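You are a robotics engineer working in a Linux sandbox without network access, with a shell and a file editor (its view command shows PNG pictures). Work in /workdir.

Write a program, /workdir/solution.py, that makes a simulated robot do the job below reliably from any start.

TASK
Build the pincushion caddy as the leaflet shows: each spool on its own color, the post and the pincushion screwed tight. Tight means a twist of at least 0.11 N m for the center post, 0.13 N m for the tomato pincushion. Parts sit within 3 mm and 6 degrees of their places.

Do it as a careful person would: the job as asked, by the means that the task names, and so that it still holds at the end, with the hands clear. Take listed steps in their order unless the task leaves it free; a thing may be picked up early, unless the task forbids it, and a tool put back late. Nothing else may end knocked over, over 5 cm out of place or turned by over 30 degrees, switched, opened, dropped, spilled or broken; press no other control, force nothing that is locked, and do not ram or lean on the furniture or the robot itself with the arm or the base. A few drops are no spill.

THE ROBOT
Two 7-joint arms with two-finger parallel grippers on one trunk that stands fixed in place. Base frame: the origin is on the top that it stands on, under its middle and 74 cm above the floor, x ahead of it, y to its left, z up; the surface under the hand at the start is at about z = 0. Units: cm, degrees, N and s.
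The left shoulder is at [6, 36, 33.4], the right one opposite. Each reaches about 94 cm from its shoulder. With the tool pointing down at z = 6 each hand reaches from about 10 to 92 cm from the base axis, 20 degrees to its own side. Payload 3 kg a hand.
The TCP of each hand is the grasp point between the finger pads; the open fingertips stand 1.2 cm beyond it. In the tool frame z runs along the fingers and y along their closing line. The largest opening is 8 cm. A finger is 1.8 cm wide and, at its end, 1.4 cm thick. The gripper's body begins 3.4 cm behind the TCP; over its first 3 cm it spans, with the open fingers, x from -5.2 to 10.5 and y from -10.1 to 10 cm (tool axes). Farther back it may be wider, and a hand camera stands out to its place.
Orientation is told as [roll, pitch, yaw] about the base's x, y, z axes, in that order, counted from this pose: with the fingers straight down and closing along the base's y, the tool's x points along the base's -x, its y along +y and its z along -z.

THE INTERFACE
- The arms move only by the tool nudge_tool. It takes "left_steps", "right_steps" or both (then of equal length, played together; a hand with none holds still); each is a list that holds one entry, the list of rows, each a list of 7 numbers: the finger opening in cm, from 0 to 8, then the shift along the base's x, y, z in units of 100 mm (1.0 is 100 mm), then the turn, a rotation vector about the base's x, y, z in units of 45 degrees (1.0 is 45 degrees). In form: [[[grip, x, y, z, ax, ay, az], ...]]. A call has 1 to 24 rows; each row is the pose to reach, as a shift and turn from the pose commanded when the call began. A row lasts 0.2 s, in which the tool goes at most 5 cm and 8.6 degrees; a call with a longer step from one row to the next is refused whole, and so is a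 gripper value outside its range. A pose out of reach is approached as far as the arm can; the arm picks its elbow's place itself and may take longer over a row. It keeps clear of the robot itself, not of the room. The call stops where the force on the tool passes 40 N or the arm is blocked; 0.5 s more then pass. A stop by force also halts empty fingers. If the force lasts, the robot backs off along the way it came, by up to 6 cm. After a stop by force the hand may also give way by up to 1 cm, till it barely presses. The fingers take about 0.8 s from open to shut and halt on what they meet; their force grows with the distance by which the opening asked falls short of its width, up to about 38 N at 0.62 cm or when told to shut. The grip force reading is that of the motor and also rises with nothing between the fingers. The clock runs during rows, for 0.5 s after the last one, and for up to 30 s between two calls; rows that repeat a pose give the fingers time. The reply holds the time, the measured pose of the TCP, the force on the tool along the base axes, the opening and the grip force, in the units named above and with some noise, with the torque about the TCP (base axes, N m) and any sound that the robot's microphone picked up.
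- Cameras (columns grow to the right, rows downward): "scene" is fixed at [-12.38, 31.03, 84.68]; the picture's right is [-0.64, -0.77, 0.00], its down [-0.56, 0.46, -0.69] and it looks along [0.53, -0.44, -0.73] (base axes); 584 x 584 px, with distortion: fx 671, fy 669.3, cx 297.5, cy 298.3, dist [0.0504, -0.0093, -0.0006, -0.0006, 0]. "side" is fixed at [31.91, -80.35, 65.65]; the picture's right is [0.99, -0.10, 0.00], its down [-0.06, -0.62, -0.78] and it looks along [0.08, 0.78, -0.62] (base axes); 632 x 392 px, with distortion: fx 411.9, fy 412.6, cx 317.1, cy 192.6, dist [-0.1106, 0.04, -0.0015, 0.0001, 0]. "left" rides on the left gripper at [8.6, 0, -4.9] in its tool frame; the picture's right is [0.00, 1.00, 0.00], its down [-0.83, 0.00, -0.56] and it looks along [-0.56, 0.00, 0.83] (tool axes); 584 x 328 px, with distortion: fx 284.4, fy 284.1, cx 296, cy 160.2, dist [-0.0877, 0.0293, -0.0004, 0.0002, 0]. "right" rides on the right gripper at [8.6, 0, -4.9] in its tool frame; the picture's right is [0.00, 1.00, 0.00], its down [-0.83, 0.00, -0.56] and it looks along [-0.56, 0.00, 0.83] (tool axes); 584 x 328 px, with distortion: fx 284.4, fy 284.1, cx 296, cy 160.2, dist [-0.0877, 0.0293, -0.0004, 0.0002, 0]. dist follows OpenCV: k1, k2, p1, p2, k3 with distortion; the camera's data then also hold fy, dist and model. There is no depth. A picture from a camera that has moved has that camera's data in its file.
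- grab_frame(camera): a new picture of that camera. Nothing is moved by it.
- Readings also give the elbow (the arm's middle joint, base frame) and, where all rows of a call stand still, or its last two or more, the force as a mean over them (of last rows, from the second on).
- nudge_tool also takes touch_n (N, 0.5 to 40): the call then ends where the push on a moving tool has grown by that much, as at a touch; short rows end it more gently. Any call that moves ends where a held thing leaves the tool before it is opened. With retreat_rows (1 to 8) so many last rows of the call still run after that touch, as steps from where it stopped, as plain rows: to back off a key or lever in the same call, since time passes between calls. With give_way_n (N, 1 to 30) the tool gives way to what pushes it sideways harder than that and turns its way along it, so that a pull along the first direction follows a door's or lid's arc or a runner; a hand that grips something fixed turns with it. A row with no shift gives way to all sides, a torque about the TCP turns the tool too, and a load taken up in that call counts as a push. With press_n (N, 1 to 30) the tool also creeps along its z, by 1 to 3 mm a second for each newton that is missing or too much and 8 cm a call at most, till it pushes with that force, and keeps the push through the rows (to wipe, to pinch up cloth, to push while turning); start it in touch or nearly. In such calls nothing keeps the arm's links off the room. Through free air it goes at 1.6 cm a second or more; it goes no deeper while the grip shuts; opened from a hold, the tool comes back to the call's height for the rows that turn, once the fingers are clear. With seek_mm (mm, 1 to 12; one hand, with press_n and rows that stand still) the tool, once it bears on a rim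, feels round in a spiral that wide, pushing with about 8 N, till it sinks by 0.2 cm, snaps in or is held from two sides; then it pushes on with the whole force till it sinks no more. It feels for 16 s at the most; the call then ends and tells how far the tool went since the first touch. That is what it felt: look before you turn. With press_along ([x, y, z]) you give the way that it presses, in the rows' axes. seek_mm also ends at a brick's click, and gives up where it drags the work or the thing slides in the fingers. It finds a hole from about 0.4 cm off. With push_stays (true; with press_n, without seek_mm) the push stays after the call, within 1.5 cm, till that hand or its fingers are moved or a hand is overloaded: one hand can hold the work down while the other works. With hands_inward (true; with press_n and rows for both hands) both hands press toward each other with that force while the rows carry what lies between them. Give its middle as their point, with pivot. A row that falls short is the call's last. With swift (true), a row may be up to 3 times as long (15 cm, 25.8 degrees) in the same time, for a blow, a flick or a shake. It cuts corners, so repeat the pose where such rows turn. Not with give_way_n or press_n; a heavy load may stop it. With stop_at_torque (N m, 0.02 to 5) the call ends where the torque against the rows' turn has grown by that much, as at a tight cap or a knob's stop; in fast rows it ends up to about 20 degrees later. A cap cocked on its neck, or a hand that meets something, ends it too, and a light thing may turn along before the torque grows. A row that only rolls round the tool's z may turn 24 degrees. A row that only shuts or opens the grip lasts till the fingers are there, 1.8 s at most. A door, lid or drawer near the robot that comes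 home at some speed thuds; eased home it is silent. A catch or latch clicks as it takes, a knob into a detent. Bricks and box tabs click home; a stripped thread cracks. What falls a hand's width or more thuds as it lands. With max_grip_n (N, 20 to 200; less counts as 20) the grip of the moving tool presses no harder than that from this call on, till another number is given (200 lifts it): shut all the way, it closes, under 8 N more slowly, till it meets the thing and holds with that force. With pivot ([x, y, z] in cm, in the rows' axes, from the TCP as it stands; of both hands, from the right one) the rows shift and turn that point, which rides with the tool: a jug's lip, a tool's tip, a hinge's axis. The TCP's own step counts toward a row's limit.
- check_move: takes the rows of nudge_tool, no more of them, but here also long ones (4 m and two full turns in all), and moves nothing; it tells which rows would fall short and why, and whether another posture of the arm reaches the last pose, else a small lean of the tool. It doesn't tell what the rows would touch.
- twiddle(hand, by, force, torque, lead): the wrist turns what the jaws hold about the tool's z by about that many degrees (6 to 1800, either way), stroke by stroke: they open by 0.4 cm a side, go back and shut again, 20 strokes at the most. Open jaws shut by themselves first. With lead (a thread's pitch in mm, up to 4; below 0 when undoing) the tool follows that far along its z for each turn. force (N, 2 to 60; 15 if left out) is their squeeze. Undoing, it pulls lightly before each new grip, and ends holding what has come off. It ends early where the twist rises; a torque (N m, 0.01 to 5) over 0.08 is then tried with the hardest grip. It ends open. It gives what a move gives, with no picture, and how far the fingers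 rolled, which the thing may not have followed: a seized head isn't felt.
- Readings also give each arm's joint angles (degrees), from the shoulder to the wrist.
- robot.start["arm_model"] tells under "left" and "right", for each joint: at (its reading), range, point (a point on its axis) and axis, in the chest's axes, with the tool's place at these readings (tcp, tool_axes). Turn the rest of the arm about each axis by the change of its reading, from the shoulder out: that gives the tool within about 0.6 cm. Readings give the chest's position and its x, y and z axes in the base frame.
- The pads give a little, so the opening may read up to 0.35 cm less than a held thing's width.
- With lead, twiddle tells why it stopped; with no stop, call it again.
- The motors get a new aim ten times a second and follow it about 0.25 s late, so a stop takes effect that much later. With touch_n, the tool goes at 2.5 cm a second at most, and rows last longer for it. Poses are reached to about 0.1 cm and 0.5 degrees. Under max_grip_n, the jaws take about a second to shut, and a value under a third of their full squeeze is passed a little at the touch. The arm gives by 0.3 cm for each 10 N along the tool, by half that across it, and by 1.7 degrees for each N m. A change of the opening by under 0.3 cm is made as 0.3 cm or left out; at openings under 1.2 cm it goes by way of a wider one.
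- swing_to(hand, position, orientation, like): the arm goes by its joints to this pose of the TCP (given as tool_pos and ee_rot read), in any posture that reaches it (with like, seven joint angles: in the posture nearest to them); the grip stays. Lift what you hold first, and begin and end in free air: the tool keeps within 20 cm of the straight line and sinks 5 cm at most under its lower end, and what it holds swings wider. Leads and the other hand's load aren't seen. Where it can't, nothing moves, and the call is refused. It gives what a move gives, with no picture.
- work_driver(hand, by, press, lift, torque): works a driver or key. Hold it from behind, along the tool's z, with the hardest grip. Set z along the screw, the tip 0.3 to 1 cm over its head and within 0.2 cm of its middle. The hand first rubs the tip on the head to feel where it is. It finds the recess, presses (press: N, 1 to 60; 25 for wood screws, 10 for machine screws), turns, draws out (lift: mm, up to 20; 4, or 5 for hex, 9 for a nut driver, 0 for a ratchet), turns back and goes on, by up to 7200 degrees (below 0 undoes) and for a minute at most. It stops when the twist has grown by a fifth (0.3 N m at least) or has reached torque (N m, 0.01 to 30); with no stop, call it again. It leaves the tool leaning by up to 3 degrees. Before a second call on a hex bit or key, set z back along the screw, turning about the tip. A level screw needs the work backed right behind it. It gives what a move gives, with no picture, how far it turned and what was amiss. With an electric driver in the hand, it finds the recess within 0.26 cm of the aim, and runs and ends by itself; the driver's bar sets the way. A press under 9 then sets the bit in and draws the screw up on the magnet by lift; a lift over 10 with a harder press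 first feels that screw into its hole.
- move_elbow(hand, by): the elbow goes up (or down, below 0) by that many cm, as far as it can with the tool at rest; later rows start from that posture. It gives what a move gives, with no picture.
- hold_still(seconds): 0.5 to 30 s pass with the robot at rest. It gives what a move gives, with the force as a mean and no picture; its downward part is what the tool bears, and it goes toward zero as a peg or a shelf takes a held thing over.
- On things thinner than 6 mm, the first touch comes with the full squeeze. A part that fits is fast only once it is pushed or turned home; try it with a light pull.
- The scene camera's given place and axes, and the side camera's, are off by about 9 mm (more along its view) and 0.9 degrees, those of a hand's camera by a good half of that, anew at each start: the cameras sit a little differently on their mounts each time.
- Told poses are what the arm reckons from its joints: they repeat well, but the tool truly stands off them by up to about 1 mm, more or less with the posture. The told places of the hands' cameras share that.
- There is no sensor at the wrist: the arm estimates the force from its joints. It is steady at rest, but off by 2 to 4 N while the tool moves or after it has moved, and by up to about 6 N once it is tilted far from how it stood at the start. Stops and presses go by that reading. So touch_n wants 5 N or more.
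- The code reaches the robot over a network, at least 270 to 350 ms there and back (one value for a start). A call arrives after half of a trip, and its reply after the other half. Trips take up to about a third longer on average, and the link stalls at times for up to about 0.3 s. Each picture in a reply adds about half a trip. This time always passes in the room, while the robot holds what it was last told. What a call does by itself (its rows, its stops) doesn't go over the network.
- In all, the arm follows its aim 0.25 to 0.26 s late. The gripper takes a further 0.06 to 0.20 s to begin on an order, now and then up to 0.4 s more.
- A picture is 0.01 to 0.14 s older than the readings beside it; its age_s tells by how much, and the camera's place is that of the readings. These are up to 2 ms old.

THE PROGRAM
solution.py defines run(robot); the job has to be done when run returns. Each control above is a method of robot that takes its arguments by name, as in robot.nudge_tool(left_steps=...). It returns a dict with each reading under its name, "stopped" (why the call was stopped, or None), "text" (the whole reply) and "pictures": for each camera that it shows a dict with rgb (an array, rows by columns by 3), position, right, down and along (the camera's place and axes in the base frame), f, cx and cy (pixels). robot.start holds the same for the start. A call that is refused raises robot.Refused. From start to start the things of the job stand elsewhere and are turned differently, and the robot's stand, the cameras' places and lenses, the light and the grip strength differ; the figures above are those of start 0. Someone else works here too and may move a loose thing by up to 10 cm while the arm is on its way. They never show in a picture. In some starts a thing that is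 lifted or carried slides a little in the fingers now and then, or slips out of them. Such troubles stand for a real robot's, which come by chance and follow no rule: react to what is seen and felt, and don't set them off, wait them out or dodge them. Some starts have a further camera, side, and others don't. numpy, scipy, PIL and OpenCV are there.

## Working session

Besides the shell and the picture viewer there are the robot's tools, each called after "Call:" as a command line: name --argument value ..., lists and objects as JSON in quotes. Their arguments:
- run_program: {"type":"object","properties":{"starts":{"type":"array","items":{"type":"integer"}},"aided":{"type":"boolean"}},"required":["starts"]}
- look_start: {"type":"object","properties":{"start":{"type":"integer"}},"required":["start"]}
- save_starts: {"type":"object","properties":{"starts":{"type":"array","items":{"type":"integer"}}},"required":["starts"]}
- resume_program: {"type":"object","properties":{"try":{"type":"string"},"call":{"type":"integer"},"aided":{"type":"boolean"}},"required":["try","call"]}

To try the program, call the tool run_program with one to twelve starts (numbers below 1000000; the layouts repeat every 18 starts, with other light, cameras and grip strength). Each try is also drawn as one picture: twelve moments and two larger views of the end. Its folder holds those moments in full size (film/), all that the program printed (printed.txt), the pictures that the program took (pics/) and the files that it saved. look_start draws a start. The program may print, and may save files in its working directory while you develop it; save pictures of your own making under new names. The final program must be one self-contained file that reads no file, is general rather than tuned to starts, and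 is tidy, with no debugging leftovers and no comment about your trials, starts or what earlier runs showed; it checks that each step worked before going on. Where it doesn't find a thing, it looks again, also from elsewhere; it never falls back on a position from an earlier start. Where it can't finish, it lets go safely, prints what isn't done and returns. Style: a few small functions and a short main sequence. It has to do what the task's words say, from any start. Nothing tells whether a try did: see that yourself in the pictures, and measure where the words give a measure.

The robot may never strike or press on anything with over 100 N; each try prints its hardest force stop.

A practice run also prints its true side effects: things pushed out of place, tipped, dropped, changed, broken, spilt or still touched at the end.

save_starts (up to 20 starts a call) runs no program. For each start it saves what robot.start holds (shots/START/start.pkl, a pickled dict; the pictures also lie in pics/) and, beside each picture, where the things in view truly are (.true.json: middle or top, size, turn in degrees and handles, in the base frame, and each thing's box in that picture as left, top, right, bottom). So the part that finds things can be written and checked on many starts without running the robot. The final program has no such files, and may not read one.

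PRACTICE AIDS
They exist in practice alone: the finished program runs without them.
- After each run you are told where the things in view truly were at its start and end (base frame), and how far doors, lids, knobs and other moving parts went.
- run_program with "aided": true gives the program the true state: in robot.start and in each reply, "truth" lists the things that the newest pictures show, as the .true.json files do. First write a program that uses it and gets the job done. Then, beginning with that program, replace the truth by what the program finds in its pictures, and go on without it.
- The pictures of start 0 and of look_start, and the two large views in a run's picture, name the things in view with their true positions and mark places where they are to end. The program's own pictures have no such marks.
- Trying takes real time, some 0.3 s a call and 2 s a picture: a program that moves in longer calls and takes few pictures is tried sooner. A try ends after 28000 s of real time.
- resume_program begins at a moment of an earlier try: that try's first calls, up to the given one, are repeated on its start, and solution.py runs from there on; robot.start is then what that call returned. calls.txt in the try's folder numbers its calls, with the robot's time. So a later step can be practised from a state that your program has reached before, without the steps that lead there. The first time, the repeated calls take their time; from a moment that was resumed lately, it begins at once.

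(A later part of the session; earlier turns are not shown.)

```bash
cd /workdir; cat dev/50_bench.py
```

```text
# ---------------------------------------------------------------- knowing where things are

FLAT = np.array([1, 1, 1e-4, 1e-4, 1e-4, 0.2])
OVER_PARTS = [(frame(), (200, 200, 7.5))]
UNSEEN = [(frame((40, 0, 0)), (28, 60, 28)), (frame((70, 0, 0)), (10, 200, 200))]


def find_standing(name, shape, around, within, views):
    """The frame of a large thing that stands on the table somewhere around a place."""
    poses = frame(around) @ screw_step(RANDOM.uniform(-1, 1, (2000, 6)) * (within, within, 0, 0, 0, np.pi / 4))
    T, share = search(shape, poses, views, [view.evidence for view in views], 2 * FLAT)
    if share < 0.1:
        raise Setback(f"the {name} isn't in sight")
    return refine(shape, T, views, FLAT)[0]


class Bench:
    """The arms, and what their cameras have shown of the work place."""

    def __init__(self, robot):
        self.robot, readings = robot, dict(robot.start)
        self.arms = left, right = [Arm(robot, side, readings) for side in ("left", "right")]
        left.other, right.other = right, left
        self.arm, self.parts, self.setbacks = left, caddy_parts(), 0
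        self.base, self.leaflet, self.boards = None, None, []

    def placed(self, without=None):
        """The shapes and frames of the parts."""
        return [(part.shape, self.base @ part.seat if part.done else part.T)
                for part in self.parts if part.T is not None and part is not without]

    def solids(self, without=None):
        if self.leaflet is None:
            return UNSEEN
        things = [(BASE, self.base), (LEAFLET, self.leaflet), *[(BOARD, T) for T in self.boards], *self.placed(without)]
        return [(T @ at, half) for shape, T in things for at, half in shape.solids]

    def travel(self, arm, posture, without=None):
        """Parks the other arm and swings this one to the posture."""
        solids = self.solids(without) + OVER_PARTS
        if norm(arm.other.tool[:3, 3] - arm.other.chain(PARKED[None])[0][0, :3, 3]) > 3:
            arm.other.swing(PARKED, solids)
        self.arm = arm
        arm.swing(posture, solids)

    def look(self):
        arm = self.arm
        arm.call("hold_still", seconds=0.5)
        view = View(self.robot.grab_frame(camera=arm.side)["pictures"][arm.side], arm.tool, arm.mount,
                    arm.read("gripper_width"))
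        view.judge(np.median(view.colours, (0, 1)) - (*PAINTS["table"][0], -0.2) if arm.white is None else arm.white)
        return view

    def overlook(self, arm, target, away, lean=10):
        """A view of the target from above in a list, which is empty if the arm can't get there."""
        cameras = [[frame(target, yaw, -lean) @ along_z(away) @ frame(yaw=90, roll=180)] for yaw in (0, -15, 15)]
        postures, costs = arm.postures(cameras @ inv(arm.mount), self.solids() + OVER_PARTS, 0)
        for k in costs.argsort()[:np.isfinite(costs).sum()]:
            with contextlib.suppress(NoWay):
                self.travel(arm, postures[k])
                return [self.look()]
        return []

    def sweep(self, arm):
        """Views of the base and the boards."""
        side = 1 if arm.side == "left" else -1
        arm.fingers(0)
        return [view for y in (-12, 5, 22) for view in self.overlook(arm, self.base[:3, 3] + (-3, side * y, -1.7), 40)]

    def circle(self, arm):
        """Close views of the base from all round."""
        paths = np.array([[frame(self.base[:3, 3] + (x, y, 12), yaw + roll) @ DOWN for roll in (0, 80, 160, 240)]
                          for yaw in range(0, 360, 30) for x, y in ((0, 0), (3, -3), (3, 3))])
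        postures, costs = arm.postures(paths, self.solids() + OVER_PARTS, 0)
        best = (costs + np.tile((0, 0.4, 0.4), 12)).argmin()
        if np.isinf(costs[best]):
            raise Setback(f"the {arm.side} hand can't get over the base")
        self.travel(arm, postures[best])
        views = []
        for tool in paths[best]:
            arm.go(tool)
            views.append(self.look())
        return views

    def calibrate(self, arm):
        """Finds how the arm's camera sits on its hand and what its white is; gives the far views."""
        aside = RANDOM.uniform(-6, 6) * self.setbacks
        first = self.overlook(arm, (30, aside, 0), 50, 15) + self.overlook(arm, (40, aside, 0), 50)
        self.base = find_standing("base", BASE, (28, aside, 1.7), 18, first)
        self.leaflet = find_standing("leaflet", LEAFLET, self.base[:3, 3] + (30, 0, 11.6), 14, first)
        far, near = first + self.sweep(arm), self.circle(arm)
        for views, reaches in ((far, (12, 8, 4)), (far + near, (16, 12, 8, 5, 3, 2, 1.5))):
            for view in views:
                view.mount = far[0].mount
            self.base, fit = refine(BASE, self.base, views, FLAT, (), (0.1,) * 3 + (0.003,) * 3, reaches)
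        if fit < 0.75:
            raise Setback(f"the {arm.side} camera's pictures of the base don't agree")
        cream = apply(self.base, [frame((0, 0, 0), yaw)[:3, 0] * r for yaw in (0, 90, 180, 270) for r in (2, 3, 4, 5)])
        arm.mount = far[0].mount
        arm.white = np.median(np.vstack([view.sample(view.colours, view.project(cream)) for view in near]), 0)
        for view in far + near:
            view.judge(arm.white)
        self.match_discs(near)
        return far

    def match_discs(self, views):
        """Gives each spool the pin whose disc has its colour."""
        ring = [frame(yaw=yaw)[:3, 0] * 1.2 for yaw in range(0, 360, 30)]
        votes = [[sum(view.sample(view.evidence[PAINT[thread]], view.project(apply(self.base @ pin, ring))).sum()
                      for view in views) for pin in PINS] for thread in THREADS]
        pins = dict(zip(THREADS, linear_sum_assignment(votes, maximize=True)[1]))
        for part in self.parts:
            if part.paint in pins:
                part.seat = PINS[pins[part.paint]] @ along_z(part.seat[2, 3])

    def map_out(self, views):
        """Finds the leaflet, the boards and the parts."""
        self.leaflet = find_standing("leaflet", LEAFLET, self.leaflet[:3, 3], 8, views)
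        self.boards = [find_standing("board", BOARD, self.base[:3, 3] + (0, y, -0.7), 12, views) for y in (-20, 20)]
        for part in self.parts[::-1]:
            self.find(part, views)

    def follow_base(self, views):
        """Fits the base anew where it has been."""
        others = [(T @ at, half) for shape, T in self.placed() for at, half in shape.solids]
        T, fit = refine(BASE, self.base, views, FLAT + (0, 0, 0.05, 0, 0, 0), others, reaches=(6, 3, 2, 1.5))
        if fit < 0.6:
            raise Setback("the base isn't where it was")
        self.base = T

    def fit(self, part, poses, views, spread, axis):
        """The part's frame, searched for from the poses, or None; it is set along the axis if nearly so."""
        things = [(LEAFLET, self.leaflet), *[(DISC, self.base @ pin) for pin in PINS], *self.placed(part)]
        evidence = [unexplained(view, things) for view in views]
        if poses is None:
            poses = guesses(part.paint, views, evidence)
            poses[:2] = self.base @ part.seat, poses[1] if part.T is None else part.T
        T, share = search(part.shape, poses, views, evidence, spread)
        lean = 0.01 if part.paint == "red" else 0.2
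        looseness, others = np.array([0.5, 0.5, 0.5, lean, lean, 0.2 if part.paint == "teal" else 1e-4]), self.solids(part)
        T, fit = refine(part.shape, T, views, looseness, others)
        T = part.like(T, aligned(np.eye(4), axis) if part.T is None else aligned(part.T, axis))
        if T[:3, 2] @ axis > np.cos(np.radians(part.doubt)):
            T, fit = refine(part.shape, aligned(T, axis), views, looseness * (1, 1, 1, 1e-4, 1e-4, 1), others)
        return T if share > 0.2 and fit > 0.3 else None

    def find(self, part, views):
        """Looks for a part that isn't held; one that is on its pin or stud is set on that axis."""
        T = self.fit(part, None, views, np.array([0.7, 0.7, 0.7, 0.4, 0.4, 0.4]), UP)
        part.T = T if T is None or part.T is None else part.like(T, part.T)
        if self.height_over_seat(part) < part.entry + 0.5:
            self.follow_base(views)
            part.T[:2, 3] = (self.base @ part.seat)[:2, 3]
            part.T = refine(part.shape, part.T, views, (1e-4, 1e-4, 0.5, 1e-4, 1e-4, 1e-4), self.solids(part))[0]

    def height_over_seat(self, part):
        """Infinite unless the part stands upright over its seat."""
        if part.T is None or abs(part.T[2, 2]) < 0.999:
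            return np.inf
        off = part.T[:3, 3] - (self.base @ part.seat)[:3, 3]
        return off[2] if norm(off[:2]) < 0.45 and off[2] > -0.7 else np.inf

    def survey(self, wanted):
        """Looks everything over, and farther round until the wanted part shows."""
        views = self.sweep(self.arm)
        try:
            self.follow_base(views)
        except Setback:
            T = find_standing("base", BASE, self.base[:3, 3], 12, views)
            self.base = max((T @ frame(yaw=yaw) for yaw in (0, 90, 180, 270)), key=lambda T: T[:3, 0] @ self.base[:3, 0])
            self.follow_base(views)
        for part in self.parts[::-1]:
            if not part.done:
                self.find(part, views)
        for x, y in ((45, 20), (15, 20), (30, 50), (30, -50), (15, -20), (45, -20)):
            if wanted.T is not None:
                return
            arm = self.arms[int(y < 0)]
            arm.fingers(0)
            views = self.overlook(arm, (x, y, 0), 45, 0) + self.overlook(arm, (x, y * 0.7, 0), 50, 15)
            if views:
                self.find(wanted, views)
        if wanted.T is None:
            raise Setback(f"the {wanted.name} is nowhere in sight")
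```

```bash
cd /workdir; cat dev/60_work.py dev/90_debug.py
```

```text
# ---------------------------------------------------------------- handling the parts

HIGH, NEAR, FAR = 16.0, 3.5, 10.0
THREAD_PITCH = 0.125
LIGHT_GRIP, HARD_GRIP = 20, 200


def opening_for(width):
    return min(8.0, 1.15 * width + 0.9)


def lifted(tool):
    return raised(tool, max(HIGH - tool[2, 3], 0))


def way_in(tool):
    """The frames by which the hand comes to grasp, and lifts."""
    return [lifted(tool @ along_z(-FAR)), tool @ along_z(-NEAR), tool, lifted(tool)]


def way_out(tool):
    return way_in(tool)[::-1]


def way_round(tool):
    return way_in(tool)[:3] + [tool @ frame(yaw=45), tool @ frame(yaw=90)]


def best_of(bench, arm, frames, grip, way, solids):
    """Of the frames of a part, the one at which the arm has most room: its cost, it, and the first posture."""
    width, hold = grip
    frames = frames[(frames @ hold)[:, 2, 2] < -0.3]
    paths = np.array([way(T @ hold) for T in frames]).reshape(len(frames), len(way(hold)), 4, 4)
    gap = clearance(hand_spheres(paths, opening_for(width)), solids).min(1)
    cost = 2 * np.exp(-np.maximum(gap, 0) / 0.5) + 3 * np.abs(paths[:, 2, 2, 1])
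    cost += RANDOM.random(len(cost)) * 0.5 * bench.setbacks
    few = [k for k in (cost + RANDOM.random(len(cost))).argsort() if gap[k] > 0][:30]
    if not few:
        return np.inf, None, None
    postures, strain = arm.postures(paths[few], solids, opening_for(width), 6)
    best = (cost[few] + strain).argmin()
    return cost[few][best] + strain[best], frames[few][best], postures[best]


def free_spots(bench, part, tilt):
    """Frames for the part on the most open places of the boards."""
    grid = [(x, y, 0) for x in range(-9, 10, 2) for y in range(-6, 7, 2)]
    spots = np.vstack([apply(T, grid) for T in bench.boards])
    solids = [(T, half) for T, half in bench.solids(part) if T[2, 3] > 0.8]
    gap = np.min([distance(spots + UP, T, half) for T, half in solids], 0)
    liking = np.minimum(gap, 7) - 0.1 * norm(spots - bench.base[:3, 3], axis=1) + RANDOM.random(len(spots))
    lowest = apply(frame(pitch=tilt), part.shape.skin[:, :3])[:, 2].min()
    return np.array([frame(spots[k] - lowest * UP, yaw, tilt) for k in liking.argsort()[::-1][:8] if gap[k] > 3.5
                     for yaw in range(0, 360, 30)]).reshape(-1, 4, 4)


def plan(bench, part, grips, goals):
    """The best arm and grip to take the part to one of the goals, or None."""
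    options = []
    for (rank, grip), arm in itertools.product(enumerate(grips), bench.arms):
        cost, start, posture = best_of(bench, arm, part.T @ part.symmetries, grip, way_in, bench.solids(part))
        if np.isfinite(cost):
            more, goal, goal_posture = best_of(bench, arm, goals, grip, way_out, bench.solids(part))
            options.append((cost + more + 0.4 * rank + 0.3 * (arm is not bench.arm),
                            arm, grip, start, posture, goal, goal_posture))
    return min((option for option in options if np.isfinite(option[0])), key=lambda option: option[0], default=None)


def approach(bench, arm, part, grip, posture):
    """Brings the open fingers round the part, looking at it twice on the way."""
    width, hold = grip
    arm.fingers(opening_for(width))
    bench.travel(arm, posture)
    for stage in (1, 2):
        before = part.T
        bench.find(part, [bench.look()])
        if part.T is None or norm((part.T - before)[:3, 3]) > 1.5 or part.T[:3, 2] @ before[:3, 2] < 0.9:
            raise Setback(f"the {part.name} isn't where it was")
        if arm.go(way_in(part.T @ hold)[stage], touch_n=10) > 0.4:
            raise Setback(f"the hand can't get to the {part.name}")


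def shut_on(arm, part, width, force):
    if abs(arm.fingers(0, max_grip_n=force) - width) > 0.5:
        arm.fingers(opening_for(width))
        raise Setback(f"the fingers missed the {part.name}")


def check_hold(bench, part):
    """Looks how the part sits in the fingers; gives the view."""
    arm = bench.arm
    if arm.read("gripper_width") < 1:
        arm.load, part.T = None, None
        raise Setback(f"the {part.name} slipped out")
    view = bench.look()
    part.T = arm.tool @ arm.holding
    T = bench.fit(part, part.T[None], [view], np.array([0.3, 0.1, 0.3, 0.03, 0.15, 0.03]), part.T[:3, 2])
    if T is None:
        raise Setback(f"the {part.name} doesn't sit well in the fingers")
    part.T, arm.holding = T, inv(arm.tool) @ T
    return view


def pick(bench, arm, part, grip, posture):
    approach(bench, arm, part, grip, posture)
    shut_on(arm, part, grip[0], LIGHT_GRIP)
    arm.holding = inv(grip[1])
    arm.load = (*arm.holding[:3, 3], norm(part.shape.skin[:, :3], axis=1).max())
    arm.go(lifted(arm.tool))


def let_go(arm):
    """Opens the fingers and draws the hand back and up."""
    if arm.grip == 0 and arm.read("gripper_width") > 1:
        arm.fingers(opening_for(arm.read("gripper_width")))
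    arm.load = None
    if arm.tool[2, 3] < HIGH - 1:
        for tool in way_in(arm.tool)[1::-1]:
            arm.go(tool, touch_n=15)


def lower(bench, part, goal, height):
    """Takes the held part down to the height over the goal, or to a touch; gives how far over it it stays."""
    arm = bench.arm
    tool = raised(goal, height) @ inv(arm.holding)
    arm.go(tool, 0.12, touch_n=7)
    return arm.tool[2, 3] - tool[2, 3]


def set_down(bench, part, goal):
    arm = bench.arm
    check_hold(bench, part)
    arm.go(raised(goal, 1.0) @ inv(arm.holding), touch_n=10)
    lower(bench, part, goal, -0.15)


def set_on(bench, part, goal):
    """Lines the held part up over its pin or stud and slips it on."""
    arm, on_base = bench.arm, inv(bench.base) @ goal
    for _ in range(3):
        for _ in range(4):
            bench.follow_base([check_hold(bench, part)])
            goal = bench.base @ on_base
            if clearance(hand_spheres(goal @ inv(arm.holding), arm.read("gripper_width")), bench.solids(part)) < 0:
                raise Setback(f"the {part.name} has slid too far in the fingers")
            over = raised(goal, part.entry + 0.7) @ inv(arm.holding)
            off = norm((over - arm.tool)[:3, 3])
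            arm.go(over, touch_n=10)
            if off < 0.25:
                break
        if lower(bench, part, goal, max(part.entry - 0.9, part.rest) - 0.15) < 0.4:
            if part.rest or lower(bench, part, goal, -0.15) < 0.4:
                return
        arm.go(over)
    raise Setback(f"the {part.name} doesn't go on")


def carry(bench, part, option, put):
    """Takes the part to its goal; if it can't be put there, it goes back to where it was."""
    _, arm, grip, part.T, posture, goal, goal_posture = option
    pick(bench, arm, part, grip, posture)
    origin, origin_posture = part.T, arm.joints
    try:
        check_hold(bench, part)
        bench.travel(arm, goal_posture, part)
        put(bench, part, goal)
    except Setback:
        arm.go(lifted(arm.tool))
        if arm.load is not None:
            bench.travel(arm, origin_posture, part)
            lower(bench, part, origin, 1.0)
            lower(bench, part, origin, -0.15)
        raise
    part.T = arm.tool @ arm.holding
    let_go(arm)
    bench.find(part, [bench.look()])


def set_aside(bench, part):
    """Stands the part up on a free spot, or else lays it there; tells whether there was a way."""
    for tilt in (0, 90):
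        option = plan(bench, part, part.grips, free_spots(bench, part, tilt))
        if option:
            carry(bench, part, option, set_down)
            return True
    return False


def advance(bench, part):
    """One move that gets the part onto its seat, or nearer to that."""
    if abs(part.T[2, 2]) > 0.98:
        upright = [grip for grip in part.grips if grip[1][2, 2] < -0.99]
        seats = bench.base @ part.seat @ part.symmetries
        option = plan(bench, part, upright, seats[seats[:, 2, 2] > 0])
        if option:
            return carry(bench, part, option, set_on)
    others = [other for other in bench.parts if other is not part and not other.done and other.T is not None]
    in_the_way = sorted(others, key=lambda other: norm((other.T - part.T)[:3, 3]))[:1]
    if not any(set_aside(bench, thing) for thing in [part] + in_the_way):
        raise Setback(f"there is no way to take hold of the {part.name}")


def stroke(arm, part, width, angle):
    """Turns the part to the right until it resists, and lets go; gives the twist that it took."""
    shut_on(arm, part, width, HARD_GRIP)
    before = arm.tool
    turns = np.r_[np.linspace(0, angle, 16)[1:], angle, angle]
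    arm.nudge([(0, 0, -THREAD_PITCH * turn / 360, 0, 0, -turn) for turn in turns], stop_at_torque=part.twist + 0.04)
    loaded = arm.read("ft_torque")[2]
    arm.fingers(width + 1.1)
    twist = loaded - arm.read("ft_torque")[2]
    back = Rotation.from_matrix((before @ inv(arm.tool))[:3, :3]).as_rotvec(degrees=True)[2]
    arm.nudge([(0, 0, 0, 0, 0, turn) for turn in np.linspace(0, back, 6)[1:]])
    return twist


def screw_down(bench, part):
    grip = part.grips[0]
    _, part.T, posture, arm = min(
        [(*best_of(bench, arm, part.T @ part.symmetries, grip, way_round, bench.solids(part)), arm) for arm in bench.arms],
        key=lambda option: option[0] + (option[3] is not bench.arm))
    if posture is None:
        raise Setback(f"no hand can turn the {part.name}")
    approach(bench, arm, part, grip, posture)
    twists = [0.0] * 3
    while min(twists[-2:]) < part.twist and min(twists[-3:]) < 0.8 * part.twist:
        if len(twists) > 40:
            raise Setback(f"the {part.name} doesn't get tight")
        twists.append(stroke(arm, part, grip[0], 90 if twists[-1] < 0.6 * part.twist else 12))
    let_go(arm)
    bench.find(part, [bench.look()])
    if bench.height_over_seat(part) > 0.25:
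        raise Setback(f"the {part.name} isn't screwed home")
    print(f"The {part.name} is tight at {max(twists[-2:]):.2f} N m.")


def install(bench, part):
    for _ in range(5):
        if part.T is None or bench.setbacks and not _:
            bench.survey(part)
        if bench.height_over_seat(part) < part.rest + 0.3:
            if part.twist:
                screw_down(bench, part)
            part.done = True
            return
        advance(bench, part)
    raise Setback(f"the {part.name} doesn't get to its place")


def persist(bench, step, *arguments):
    """Tries a step until it works, with the hands drawn back after each setback."""
    for bench.setbacks in range(8):
        try:
            return step(bench, *arguments)
        except Setback as setback:
            print(f"Setback: {setback}.")
            withdraw(bench.arm)
    raise Setback("too many setbacks")


def withdraw(arm):
    """Sets down what the hand still holds, right where it is, and draws the hand back."""
    if arm.load is not None and arm.read("gripper_width") > 1:
        arm.go(raised(arm.tool, 1.5 - arm.tool[2, 3]), 0.3, touch_n=7)
    let_go(arm)


def get_ready(bench, arm):
    if bench.leaflet is None:
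        for each in bench.arms:
            each.grip = 0.0
            each.go(raised(each.tool, 42 - each.tool[2, 3]), 3)
            each.go(frame((42 - each.tool[0, 3], 0, 0)) @ each.tool, 3)
    bench.map_out(bench.calibrate(arm))


def run(robot):
    bench = Bench(robot)
    try:
        for arm in bench.arms:
            persist(bench, get_ready, arm)
        for part in bench.parts:
            persist(bench, install, part)
        print("The caddy is built.")
    except Setback as setback:
        print(f"Stopped: {setback}. Not done:", ", ".join(part.name for part in bench.parts if not part.done))
    with contextlib.suppress(Setback):
        bench.arm.swing(PARKED, bench.solids() + OVER_PARTS)


# ---- debugging hooks
import pickle, time, traceback
np.set_printoptions(suppress=True, precision=2, linewidth=190)
LOG = []; STATE = dict(truth=[], n=0)
def p6(T): return f"{T[:3,3].round(2)} tilt {tilt_of(T):.1f}"
def overlay(v, items, name):
    im = v.rgb[:, :, ::-1].copy(); im[v.usable < 0.5] //= 2
    im = cv2.resize(im, None, fx=2, fy=2, interpolation=cv2.INTER_CUBIC)
    for shape, T, others in items:
        pts, px, n, w = v.edges(shape, T, 2, others)
        for a, b, ww in zip(v.project(apply(T, pts)), px, w):
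            cv2.circle(im, tuple(np.round(((a + 0.5) * 2 - 0.5) * 16).astype(int).tolist()), 10, (0, 255, 0) if norm(a - b) < 0.8 and ww > 0.2 else (0, 0, 255), -1, cv2.LINE_AA, 4)
    cv2.imwrite(name + '.jpg', im)
def now(): return STATE['bench'].arm.readings['time_s']
_search, _refine = search, refine
def search(*a, **k):
    r = _search(*a, **k); STATE['share'] = r[1]; STATE['coarse'] = r[0]; STATE['fits'] = []; return r
def refine(*a, **k):
    r = _refine(*a, **k); STATE['fit'] = r[1]; STATE.setdefault('fits', []).append(r); return r
_fit = Bench.fit
def fit(self, part, poses, views, spread, axis):
    before = part.T
    T = _fit(self, part, poses, views, spread, axis); STATE['n'] += 1
    key = part.name.split()[-1]; tr = [t for t in STATE['truth'] if key in t['name']]; R = STATE['fits'][-1][0]
    t = min(tr, key=lambda t: norm(t['centre'] - R[:3, 3])) if tr else None
    err = f"err {(R[:3,3] - t['centre']) @ (views[0].tool[:3,:3] if len(views) == 1 else np.eye(3))} true tilt {t['tilt']}" if t and len(views) == 1 else ''
    free = STATE['fits'][0][0]
    print(f"  [{STATE['n']} {now():.0f}s] {'held' if poses is not None else 'find'} {part.name} {p6(R)} free {np.degrees(np.arccos(min(1, abs(free[:3,2] @ axis)))):.1f} share {STATE['share']:.2f} fit {STATE['fit']:.2f} {err}", 'NONE' if T is None else '', f"moved {(R - before)[:3,3] @ views[0].tool[:3,:3]}" if before is not None and len(views) == 1 else '')
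    if len(views) == 1 or T is None:
        v = views[-1]; overlay(v, [(part.shape, R, self.solids(part))], f"f{STATE['n']:03d}")
        LOG.append(dict(n=STATE['n'], part=part.name, held=poses is not None, pic=v.picture, tool=v.tool, mount=v.mount, opening=v.opening, white=self.arm.white, T=R, before=before, base=self.base, truth=t))
    return T
Bench.fit = fit
_vinit = View.__init__
def vinit(self, picture, *a): _vinit(self, picture, *a); self.picture = picture
View.__init__ = vinit
_follow = Bench.follow_base
def follow(self, views):
    b = self.base
    try: _follow(self, views)
    finally: print(f"     base {self.base[:3,3]} yaw {np.degrees(np.arctan2(self.base[1,0], self.base[0,0])):.1f} fit {STATE['fit']:.2f}")
Bench.follow_base = follow
_cal = Bench.calibrate
def cal(self, arm):
    m = arm.mount; r = _cal(self, arm); print(arm.side, 'mount', (inv(m) @ arm.mount)[:3, 3], 'fit', round(STATE['fit'], 2), 'base', self.base[:3, 3], 'leaflet', self.leaflet[:3, 3], len(r)); return r
Bench.calibrate = cal
_binit = Bench.__init__
class Spy:
    def __init__(s, r): s.r = r
    def __getattr__(s, n):
        f = getattr(s.r, n)
        if n != 'grab_frame': return f
        def g(**k):
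            r = f(**k); STATE['truth'] = r.get('truth', []); return r
        return g
def binit(self, robot): _binit(self, Spy(robot)); STATE['bench'] = self
Bench.__init__ = binit
_carry = carry
def carry(bench, part, option, put):
    k = [i for i, g in enumerate(part.grips) if g is option[2]][0]
    print(f"carry {part.name} {put.__name__} {option[1].side} grip {k} cost {option[0]:.1f} to {p6(option[5])}"); return _carry(bench, part, option, put)
_lower = lower
def lower(bench, part, goal, height):
    f = bench.arm.read('contact_force'); r = _lower(bench, part, goal, height); print(f"     lower to {height:.2f}: left {r:.2f} dF {bench.arm.read('contact_force') - f}", (bench.arm.readings['stopped'] or '')[:40]); return r
_stroke = stroke
def stroke(arm, part, width, angle):
    r = _stroke(arm, part, width, angle); print(f"{angle}:{r:.2f}", end=' '); return r
_shut = shut_on
def shut_on(arm, part, width, force):
    try: _shut(arm, part, width, force)
    finally:
        if force == LIGHT_GRIP: print('     width', arm.read('gripper_width'), arm.read('grip_force'))
_run = run
def run(robot):
    t0 = time.process_time()
    try: _run(robot)
    except Exception: traceback.print_exc(file=__import__('sys').stdout)
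    pickle.dump(LOG, open('log.pkl', 'wb'))
    print('cpu', round(time.process_time() - t0), 'robot', now()); pass
```

```bash
cd /workdir; ls runs; cat dev/exp5.py; cat dev/exp_common.py | head -60; sed -n 105,125p runs/019*/calls.txt | cut -c1-400
```

```text
002_start0
003_start0
004_start13
005_start9
006_start12
007_start8
008_start8
009_start8
010_start8
011_start8
012_start8
013_start8
014_start8
015_start1
015_start14
015_start6
016_start0
016_start1
016_start2
016_start3
016_start5
016_start6
017_start22
017_start25
017_start26
017_start27
017_start28
017_start29
017_start30
017_start31
017_start33
017_start34
017_start35
017_start37
018_start3
019_start3

def run(robot):
    if 'arm_model' not in robot.start: robot.start['arm_model'] = MODEL
    s = Rig(robot); L, R = s.L, s.R; T = s.truth
    a = L; a.grip = 0
    for k in range(30):
        a.fingers(6.4); t0 = a.read('ft_torque')[2]
        if k: print('     twist', round(t1 - t0, 3))
        a.nudge([(0, 0, 0, 0, 0, done * k / 4) for k in range(1, 5)]) if k else 0
        p0 = a.read('tool_pos')
        a.fingers(0, max_grip_n=20)
        y0 = a.read('ee_rot')[2]
        r = a.nudge([(0, 0, -0.125 * 6 * k / 360, 0, 0, -6 * k) for k in range(1, 16)], stop_at_torque=0.22); print(p0, end=' '); say(a, 'turn', r)
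        done = (y0 - a.read('ee_rot')[2]) % 360 if r['stopped'] else 90
        t1 = a.read('ft_torque')[2]
        if k % 3 == 0 or k > 22: s.tr(a, 'tomato', 'base')
        if r['stopped']: break
    a.fingers(0, max_grip_n=200)
    for k in range(5):
        a.fingers(0); a.nudge([(0, 0, 0, 0, 0, -d) for d in (1, 2, 3, 3, 3)]); say(a, 'tight'); t1 = a.read('ft_torque')[2]
        a.call('hold_still', seconds=1); t2 = a.read('ft_torque')[2]
        a.fingers(6.4); t0 = a.read('ft_torque')[2];  a.call('hold_still', seconds=1); print('     twist', t1, t2, t0, a.read('ft_torque')[2]); s.tr(a, 'tomato', 'base')

import pickle
np.set_printoptions(suppress=True, precision=2, linewidth=170)
CAM = frame((8.6, 0, -4.9)); CAM[:3, :3] = np.array([[0, 1, 0], [-0.827, 0, -0.5623], [-0.5623, 0, 0.827]]).T
def view(target, dist, yaw, lean, spin=0):
    cam = frame(target, yaw) @ frame(pitch=-lean) @ along_z(dist) @ frame(yaw=90+spin) @ frame(roll=180)
    return cam @ inv(CAM)
def truth_solids(truth):
    out = []
    for t in truth:
        if 'leaflet' in t['name']:
            out.append((frame(t['centre'], t['yaw'] + 90, 35) @ frame((10, 0, 0)), (10, 21, 16.3)))
            out.append((frame((t['centre'][0] + 22, 0, 50)), (10, 200, 100)))
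    return out
def say(a, tag, r=None):
    print(tag, a.read('tool_pos'), a.read('ee_rot'), 'F', a.read('contact_force'), 'T', a.read('ft_torque'), 'w', a.read('gripper_width'), a.read('grip_force'), (r or {}).get('stopped') or '')
def extra(r):
    print('   ', {k: v for k, v in r.items() if not k.startswith(('left_', 'right_', 'chest')) and k not in ('text', 'pictures', 'truth')})
    print('    TEXT', ' / '.join(l for l in r['text'].splitlines() if not l.startswith(('left_', 'right_', 'chest', 'time_s')))[:600])
class Rig:
    def __init__(s, robot):
        s.robot = robot; s.rd = dict(robot.start); s.L, s.R = [Arm(robot, x, s.rd) for x in ('left', 'right')]
        s.L.other, s.R.other = s.R, s.L; s.truth = {}
        s.note(robot.start.get('truth', []))
    def note(s, truth):
        for t in truth: s.truth[t['name']] = t
        if 'caddy leaflet' in s.truth:
            s.solids = truth_solids([s.truth['caddy leaflet']]); s.high = s.solids + [(frame((28, 0, 3)), (20, 45, 4.5))]
    def tr(s, a, *names):
        r = s.robot.grab_frame(camera=a.side); s.note(r['truth'])
        print('   truth', [(t['centre'], t['yaw'], t['tilt']) for t in r['truth'] if any(n in t['name'] for n in names or ('post', 'base'))]); return r['truth']
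    def over(s, a, place, yaws=range(-180, 180, 15), opening=4.5, up=10):
        gs = [frame(place, y) @ DOWN for y in yaws]
        q, c = a.postures(np.array([[frame((0, 0, up)) @ g, g] for g in gs]), s.solids, opening, 8)
        k = c.argmin(); assert np.isfinite(c[k]); print('over', list(yaws)[k], np.degrees(q[k]).round(), c[k].round(2))
        a.swing(q[k], s.high); assert a.go(frame((0, 0, up)) @ gs[k]) < 0.3
        return gs[k]
105 235.7 s grab_frame
106 241.0 s nudge_tool
107 242.3 s hold_still
108 242.6 s grab_frame
109 246.8 s nudge_tool
110 248.2 s nudge_tool
111 253.3 s nudge_tool
112 254.8 s nudge_tool
113 256.6 s nudge_tool
114 258.1 s nudge_tool
115 262.4 s nudge_tool
116 264.1 s nudge_tool
117 265.9 s nudge_tool
118 267.5 s nudge_tool
119 269.3 s nudge_tool
120 270.7 s nudge_tool
121 272.5 s nudge_tool
122 273.9 s nudge_tool
123 278.2 s nudge_tool
124 279.6 s nudge_tool
125 281.5 s nudge_tool
```

```bash
cd /workdir; cut -c1-600 runs/019*/printed.txt | head -70; ls runs/019*/; for r in 011 012 013 014; do echo == $r; grep -E "turn|tight|twist" runs/${r}_start8/printed.txt | tail -22 | cut -c1-220; done
```

```text
left mount [-0.4   0.05 -0.26] fit 0.99 base [22.02  1.01  1.7 ] leaflet [50.6   4.35 13.3 ] 5
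  [1 61s] find pincushion [ 10.88 -22.56   3.11] tilt 0.0 free 2.8 share 0.86 fit 0.91   
  [2 61s] find petal plate [ 27.02 -18.04   2.39] tilt 0.0 free 0.7 share 0.96 fit 0.91   
  [3 61s] find blue spool [21.81 20.33  3.24] tilt 0.0 free 2.7 share 0.72 fit 0.73   
  [4 61s] find pink spool [34.25 17.94  3.21] tilt 0.0 free 1.3 share 0.83 fit 0.86   
  [5 61s] find yellow spool [33.43 12.03  3.22] tilt 0.0 free 1.3 share 0.80 fit 0.89   
  [6 61s] find purple spool [16.31 29.51  3.33] tilt 0.0 free 3.2 share 0.81 fit 0.76   
  [7 61s] find center post [ 17.71 -16.31   4.08] tilt 0.0 free 0.5 share 0.75 fit 0.93   
right mount [-0.13 -0.05  0.71] fit 0.99 base [21.97  1.    1.7 ] leaflet [64.42 -9.97 13.3 ] 5
  [8 147s] find pincushion [ 10.85 -22.55   3.15] tilt 0.0 free 3.1 share 0.86 fit 0.88   
  [9 147s] find petal plate [ 27.   -18.04   2.4 ] tilt 0.0 free 0.9 share 0.97 fit 0.92   
  [10 147s] find blue spool [21.76 20.32  3.2 ] tilt 0.0 free 3.2 share 0.71 fit 0.73   
  [11 147s] find pink spool [34.19 17.93  3.19] tilt 0.0 free 0.7 share 0.84 fit 0.79   
  [12 147s] find yellow spool [33.38 12.07  3.14] tilt 0.0 free 1.0 share 0.73 fit 0.89   
  [13 147s] find purple spool [16.25 29.56  3.15] tilt 0.0 free 2.5 share 0.79 fit 0.74   
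  [14 147s] find center post [ 17.67 -16.32   4.05] tilt 0.0 free 0.5 share 0.61 fit 0.83   
carry center post set_on left grip 0 cost 1.6 to [21.97  1.    4.9 ] tilt 0.0
  [15 187s] find center post [ 17.68 -16.33   4.04] tilt 0.0 free 0.4 share 0.77 fit 0.86 err [-0.03 -0.02  0.16] true tilt 0  moved [-0.01  0.01  0.01]
  [16 193s] find center post [ 17.68 -16.26   4.22] tilt 0.0 free 0.5 share 0.91 fit 0.82 err [ 0.03 -0.02 -0.02] true tilt 0  moved [ 0.07 -0.01 -0.18]
     width 2.12 19.6
  [17 202s] held center post [ 17.57 -16.25  14.69] tilt 0.4 free 1.5 share 0.86 fit 0.78 err [ 0.05 -0.03  0.01] true tilt 1  moved [ 0.06  0.03 -0.  ]
  [18 207s] held center post [21.99  1.04 14.69] tilt 0.2 free 1.4 share 0.77 fit 0.79 err [ 0.04 -0.01  0.01] true tilt 1  moved [-0.02 -0.    0.02]
     base [22.    1.02  1.7 ] yaw -0.1 fit 0.99
  [19 214s] held center post [22.    1.06  6.71] tilt 0.4 free 1.2 share 0.88 fit 0.77 err [ 0.06 -0.   -0.01] true tilt 1  moved [ 0.01  0.   -0.01]
     base [21.98  1.04  1.73] yaw -0.1 fit 0.91
     lower to 0.35: left 0.17 dF [-0.2 -0.3  0.6] stopped in row 12 (left hand): the force
  [20 228s] find center post [22.01  0.98  5.32] tilt 0.0 free 0.3 share 0.84 fit 0.95 err [-0.02  0.01  0.08] true tilt 0  moved [-0.07 -0.    0.13]
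     base [22.01  1.02  1.7 ] yaw -0.0 fit 0.99
  [21 235s] find center post [22.    0.97  5.32] tilt 0.0 free 0.3 share 0.77 fit 0.95 err [-0.03  0.01  0.08] true tilt 0  moved [-0.05  0.01  0.06]
     base [22.02  1.01  1.69] yaw -0.0 fit 0.99
  [22 242s] find center post [22.    1.04  5.44] tilt 0.0 free 0.4 share 0.78 fit 0.91 err [ 0.03 -0.02 -0.04] true tilt 0  moved [ 0.02 -0.03 -0.05]
     base [22.    1.01  1.71] yaw -0.0 fit 0.95
90:0.00 90:-0.03 90:0.00 90:-0.02 90:0.05 90:0.00 90:-0.01 90:-0.06 90:-0.01 90:-0.03 90:0.02 90:0.04 90:-0.01 90:0.07 90:0.00 90:-0.03 90:-0.02 90:0.03 90:-0.02 90:-0.08 90:-0.09 90:-0.06 90:0.04 90:-0.10 90:0.03 90:0.01 90:0.02 90:-0.02 90:-0.08 90:-0.13 90:-0.12 90:-0.08 90:-0.09 90:-0.11 90:-0.06 90:-0.11 90:-0.10 90:-0.11 Setback: the center post doesn't get tight.
     base [22.02  0.97  1.72] yaw -0.3 fit 0.98
  [23 561s] find pincushion [ 10.9  -22.52   3.22] tilt 0.0 free 3.2 share 0.83 fit 0.93   
  [24 561s] find petal plate [ 27.02 -18.03   2.4 ] tilt 0.0 free 0.6 share 0.96 fit 0.90   
  [25 561s] find blue spool [21.8  20.31  3.25] tilt 0.0 free 2.8 share 0.77 fit 0.76   
  [26 561s] find pink spool [34.3  17.99  3.11] tilt 0.0 free 2.0 share 0.85 fit 0.82   
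  [27 561s] find yellow spool [33.38 12.01  3.26] tilt 0.0 free 0.8 share 0.79 fit 0.81   
  [28 561s] find purple spool [16.3  29.49  3.39] tilt 0.0 free 4.0 share 0.78 fit 0.80   
  [29 561s] find center post [22.02  0.97  4.89] tilt 0.0 free 0.3 share 0.55 fit 0.96   
     base [22.02  0.97  1.72] yaw -0.3 fit 0.98
  [30 579s] find center post [22.03  0.96  4.86] tilt 0.0 free 0.3 share 0.88 fit 0.91 err [-0.05 -0.02  0.04] true tilt 0  moved [-0.02 -0.    0.03]
     base [22.01  0.97  1.71] yaw -0.3 fit 0.98
  [31 585s] find center post [21.95  0.97  4.97] tilt 0.0 free 0.4 share 0.83 fit 0.92 err [ 0.03 -0.05 -0.07] true tilt 0  moved [ 0.05 -0.02 -0.06]
     base [21.99  0.96  1.73] yaw -0.3 fit 0.94
90:-0.11 90:-0.21 90:-0.08 90:-0.10 90:-0.06 90:-0.10 90:-0.11 90:-0.12 90:-0.11 90:-0.08 90:-0.11 90:-0.08 90:-0.15 90:-0.01 90:-0.11 90:-0.19 90:-0.12 90:-0.10 90:-0.09 90:-0.09 90:-0.09 90:-0.10 90:-0.04 90:-0.18 90:-0.08 90:-0.18 90:-0.16 90:-0.11 90:-0.11 90:-0.08 90:-0.16 90:-0.09 90:-0.14 90:-0.16 90:-0.12 90:-0.09 90:-0.10 90:-0.09 Setback: the center post doesn't get tight.
     base [21.95  0.89  1.7 ] yaw -0.6 fit 0.99
  [32 847s] find pincushion [ 10.87 -22.53   3.15] tilt 0.0 free 4.9 share 0.85 fit 0.97   
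  [33 847s] find petal plate [ 27.   -18.01   2.38] tilt 0.0 free 0.6 share 0.97 fit 0.85   
  [34 847s] find blue spool [21.8  20.31  3.26] tilt 0.0 free 2.5 share 0.79 fit 0.77   
  [35 847s] find pink spool [34.24 17.96  3.21] tilt 0.0 free 1.9 share 0.87 fit 0.83   
  [36 847s] find yellow spool [33.37 12.01  3.27] tilt 0.0 free 1.3 share 0.79 fit 0.84   
  [37 847s] find purple spool [16.3  29.49  3.45] tilt 0.0 free 5.4 share 0.76 fit 0.76   
  [38 847s] find center post [21.95  0.88  4.87] tilt 0.0 free 0.3 share 0.54 fit 0.96   
     base [21.95  0.89  1.7 ] yaw -0.6 fit 0.99
  [39 869s] find center post [22.    0.86  4.82] tilt 0.0 free 0.5 share 0.79 fit 0.87 err [-0.04 -0.02  0.08] true tilt 0  moved [-0.05  0.03  0.06]
     base [21.98  0.89  1.7 ] yaw -0.6 fit 0.99
  [40 876s] find center post [21.93  0.95  4.96] tilt 0.0 free 0.4 share 0.83 fit 0.90 err [ 0.07 -0.05 -0.06] true tilt 0  moved [ 0.07 -0.03 -0.07]
     base [21.95  0.92  1.73] yaw -0.5 fit 0.92
90:-0.13 90:-0.07 90:-0.07 90:-0.07 90:-0.12 90:-0.04 90:-0.04 90:-0.11 90:-0.01 90:-0.10 90:-0.10 90:-0.12 90:-0.16 90:-0.13 90:-0.04 90:-0.02 90:-0.12 90:-0.20 90:-0.07 90:-0.12 90:-0.18 90:-0.15 90:0.13 12:-0.01 90:-0.10 90:-0.11 90:-0.13 90:-0.05 90:-0.05 90:-0.09 90:-0.08 90:-0.01 90:-0.12 90:0.05 90:-0.11 90:-0.14 90:-0.12 90:-0.14 Setback: the center post doesn't get tight.
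     base [21.92  0.87  1.73] yaw -0.4 fit 0.99
  [41 1137s] find pincushion [ 10.89 -22.54   3.16] tilt 0.0 free 6.0 share 0.84 fit 0.92   
  [42 1137s] find petal plate [ 27.01 -18.03   2.41] tilt 0.0 free 0.5 share 0.94 fit 0.90   
  [43 1137s] find blue spool [21.8  20.27  3.31] tilt 0.0 free 3.4 share 0.75 fit 0.69   
  [44 1137s] find pink spool [34.29 17.95  3.18] tilt 0.0 free 1.9 share 0.85 fit 0.85   
  [45 1137s] find yellow spool [33.38 11.98  3.32] tilt 0.0 free 1.0 share 0.82 fit 0.82   
  [46 1137s] find purple spool [16.28 29.47  3.39] tilt 0.0 free 6.5 share 0.78 fit 0.77   
  [47 1137s] find center post [21.92  0.86  4.92] tilt 0.0 free 0.2 share 0.48 fit 0.95   
     base [21.92  0.87  1.73] yaw -0.4 fit 0.99
calls.txt
f015.jpg
f016.jpg
f017.jpg
f018.jpg
f019.jpg
f020.jpg
f021.jpg
f022.jpg
f030.jpg
f031.jpg
f039.jpg
f040.jpg
f048.jpg
f049.jpg
f057.jpg
f058.jpg
f066.jpg
f067.jpg
f075.jpg
f076.jpg
f084.jpg
f085.jpg
film
film.png
log.pkl
pics
printed.txt
solution.py
== 011
== 012
tw [31.49  6.34  9.05] [  -0.8    0.  -116.7] F [0.6 0.3 0.3] T [-0.01  0.13  0.11] w 6.76 0.1 the twist at the wrist rose to the torque asked for
    {'stopped': 'the twist at the wrist rose to the torque asked for', 'time_s': 460.2, 'fingers rolled': 374.0, 'strokes': 5}
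    TEXT fingers rolled: 374.0 / strokes: 5 / stopped: the twist at the wrist rose to the torque asked for
== 013
turn [32.01  6.04  9.82] [  -0.1   -0.1 -169.7] F [-0.1  1.4  8.8] T [-0.01  0.3   0.06] w 5.4 16.3 
turn [32.03  6.08  9.55] [   0.2    0.2 -170.1] F [ 2.  -0.3  9.6] T [ 0.06  0.23 -0.09] w 5.36 16.5 
turn [32.07  6.1   9.47] [   0.1    0.  -169.8] F [ 8.4 -1.6  4.6] T [-0.15  0.19  0.09] w 5.36 16.1 
turn [32.02  6.02  9.39] [   0.     0.2 -169.8] F [12.2 -2.5  8.7] T [0.09 0.4  0.09] w 5.43 15.8 
turn [31.94  6.06  9.3 ] [   0.1   -0.1 -170.4] F [ 8.7 -2.5  5.5] T [-0.15  0.15 -0.02] w 5.36 15.8 
turn [31.79  6.09  9.32] [   0.1    0.1 -170.1] F [ 7.2 -2.5  4.4] T [ 0.1   0.23 -0.09] w 5.32 16.1 
turn [31.76  6.12  9.27] [   0.     0.2 -170. ] F [-1.  -3.1 10.8] T [-0.14  0.02  0.07] w 5.43 15.8 
turn [31.7   6.15  9.15] [  -0.1    0.2 -170.2] F [-5.  -1.8  9.5] T [ 0.06  0.19 -0.02] w 5.36 16.2 
turn [31.74  6.26  9.22] [  -0.4   -0.1 -170.1] F [-11.4   1.6   8. ] T [-0.17 -0.19  0.03] w 5.32 16.1 
turn [31.95  5.98  9.34] [  -0.5   -0.6 -169.9] F [-10.4   1.5   7.3] T [-0.06  0.31  0.12] w 5.43 16.8 
turn [32.14  6.09  9.24] [   0.2    0.1 -170.1] F [-9.  -1.4  5.7] T [0.17 0.09 0.03] w 5.36 16.1 
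turn [32.44  6.08  9.14] [  -0.2    0.1 -169.7] F [7.3 1.9 5.1] T [-0.08  0.04 -0.04] w 5.28 15.3 
turn [32.18  6.    8.97] [   0.6   -0.2 -169.9] F [13.6 -0.1  8.2] T [-0.16  0.38  0.04] w 5.43 15.9 
turn [31.75  6.26  8.91] [   0.6    0.1 -104.9] F [ 0.   0.  -0.1] T [ 0.02  0.13 -0.11] w 5.36 16.1 stopped in row 11 (left hand): the torque grew by the amount asked; the commanded pose is now the measured one
== 014
     twist -0.01
[31.97  6.11  9.29] turn [31.98  6.06  9.25] [  -0.3    0.2 -179.8] F [ 0.3 -1.   1.1] T [0.06 0.11 0.09] w 5.28 15.6 
     twist 0.03
[31.89  6.09  9.28] turn [31.9   6.08  9.25] [  -0.4    0.2 -179.8] F [ 0.6  0.4 -0.9] T [ 0.03  0.02 -0.04] w 5.28 15.9 
     twist -0.02
[31.92  6.1   9.27] turn [31.94  6.08  9.23] [  -0.3    0.1 -179.9] F [ 1.  -1.5  1.7] T [0.15 0.23 0.08] w 5.28 16.2 
     twist -0.01
[31.98  6.1   9.28] turn [31.95  6.08  9.24] [  -0.3    0.1 -179.8] F [ 1.5 -0.1  0.2] T [-0.03  0.21 -0.07] w 5.28 16.3 
     twist -0.02
[31.98  6.07  9.17] turn [31.93  6.06  9.15] [  -0.3    0.  -179.8] F [ 1.5 -1.   0.4] T [0.16 0.21 0.  ] w 5.28 16.6 
     twist -0.03
[31.94  6.05  9.18] turn [31.93  6.05  9.17] [  -0.2    0.1 -102.1] F [2.8 0.9 0.3] T [-0.08  0.26 -0.03] w 5.28 17.0 stopped in row 3 (left hand): the torque grew by the amount asked; the commanded pose is now the measu
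tight [31.93  6.05  9.17] [  -0.2    0.1 -104.4] F [ 3.3 -0.3  0.3] T [0.08 0.34 0.31] w 5.28 26.1 
     twist 0.31 0.23 0.13 0.14
tight [31.93  6.05  9.17] [  -0.2    0.1 -107.2] F [ 2.1 -0.6 -0.3] T [0.05 0.23 0.28] w 5.28 26.5 
     twist 0.28 0.21 0.11 0.12
tight [31.94  6.05  9.17] [  -0.2    0.1 -110.2] F [ 2.3 -1.2 -0.5] T [0.09 0.29 0.29] w 5.28 26.8 
     twist 0.29 0.19 0.08 0.07
tight [31.94  6.06  9.16] [  -0.2    0.1 -113.3] F [ 0.8 -0.7 -0.7] T [0.07 0.15 0.32] w 5.28 26.8 
     twist 0.32 0.2 0.08 0.08
tight [31.94  6.06  9.16] [  -0.1    0.1 -116.3] F [ 0.7 -0.2 -0.5] T [0.   0.09 0.38] w 5.28 26.9 
     twist 0.38 0.24 0.06 0.07
```

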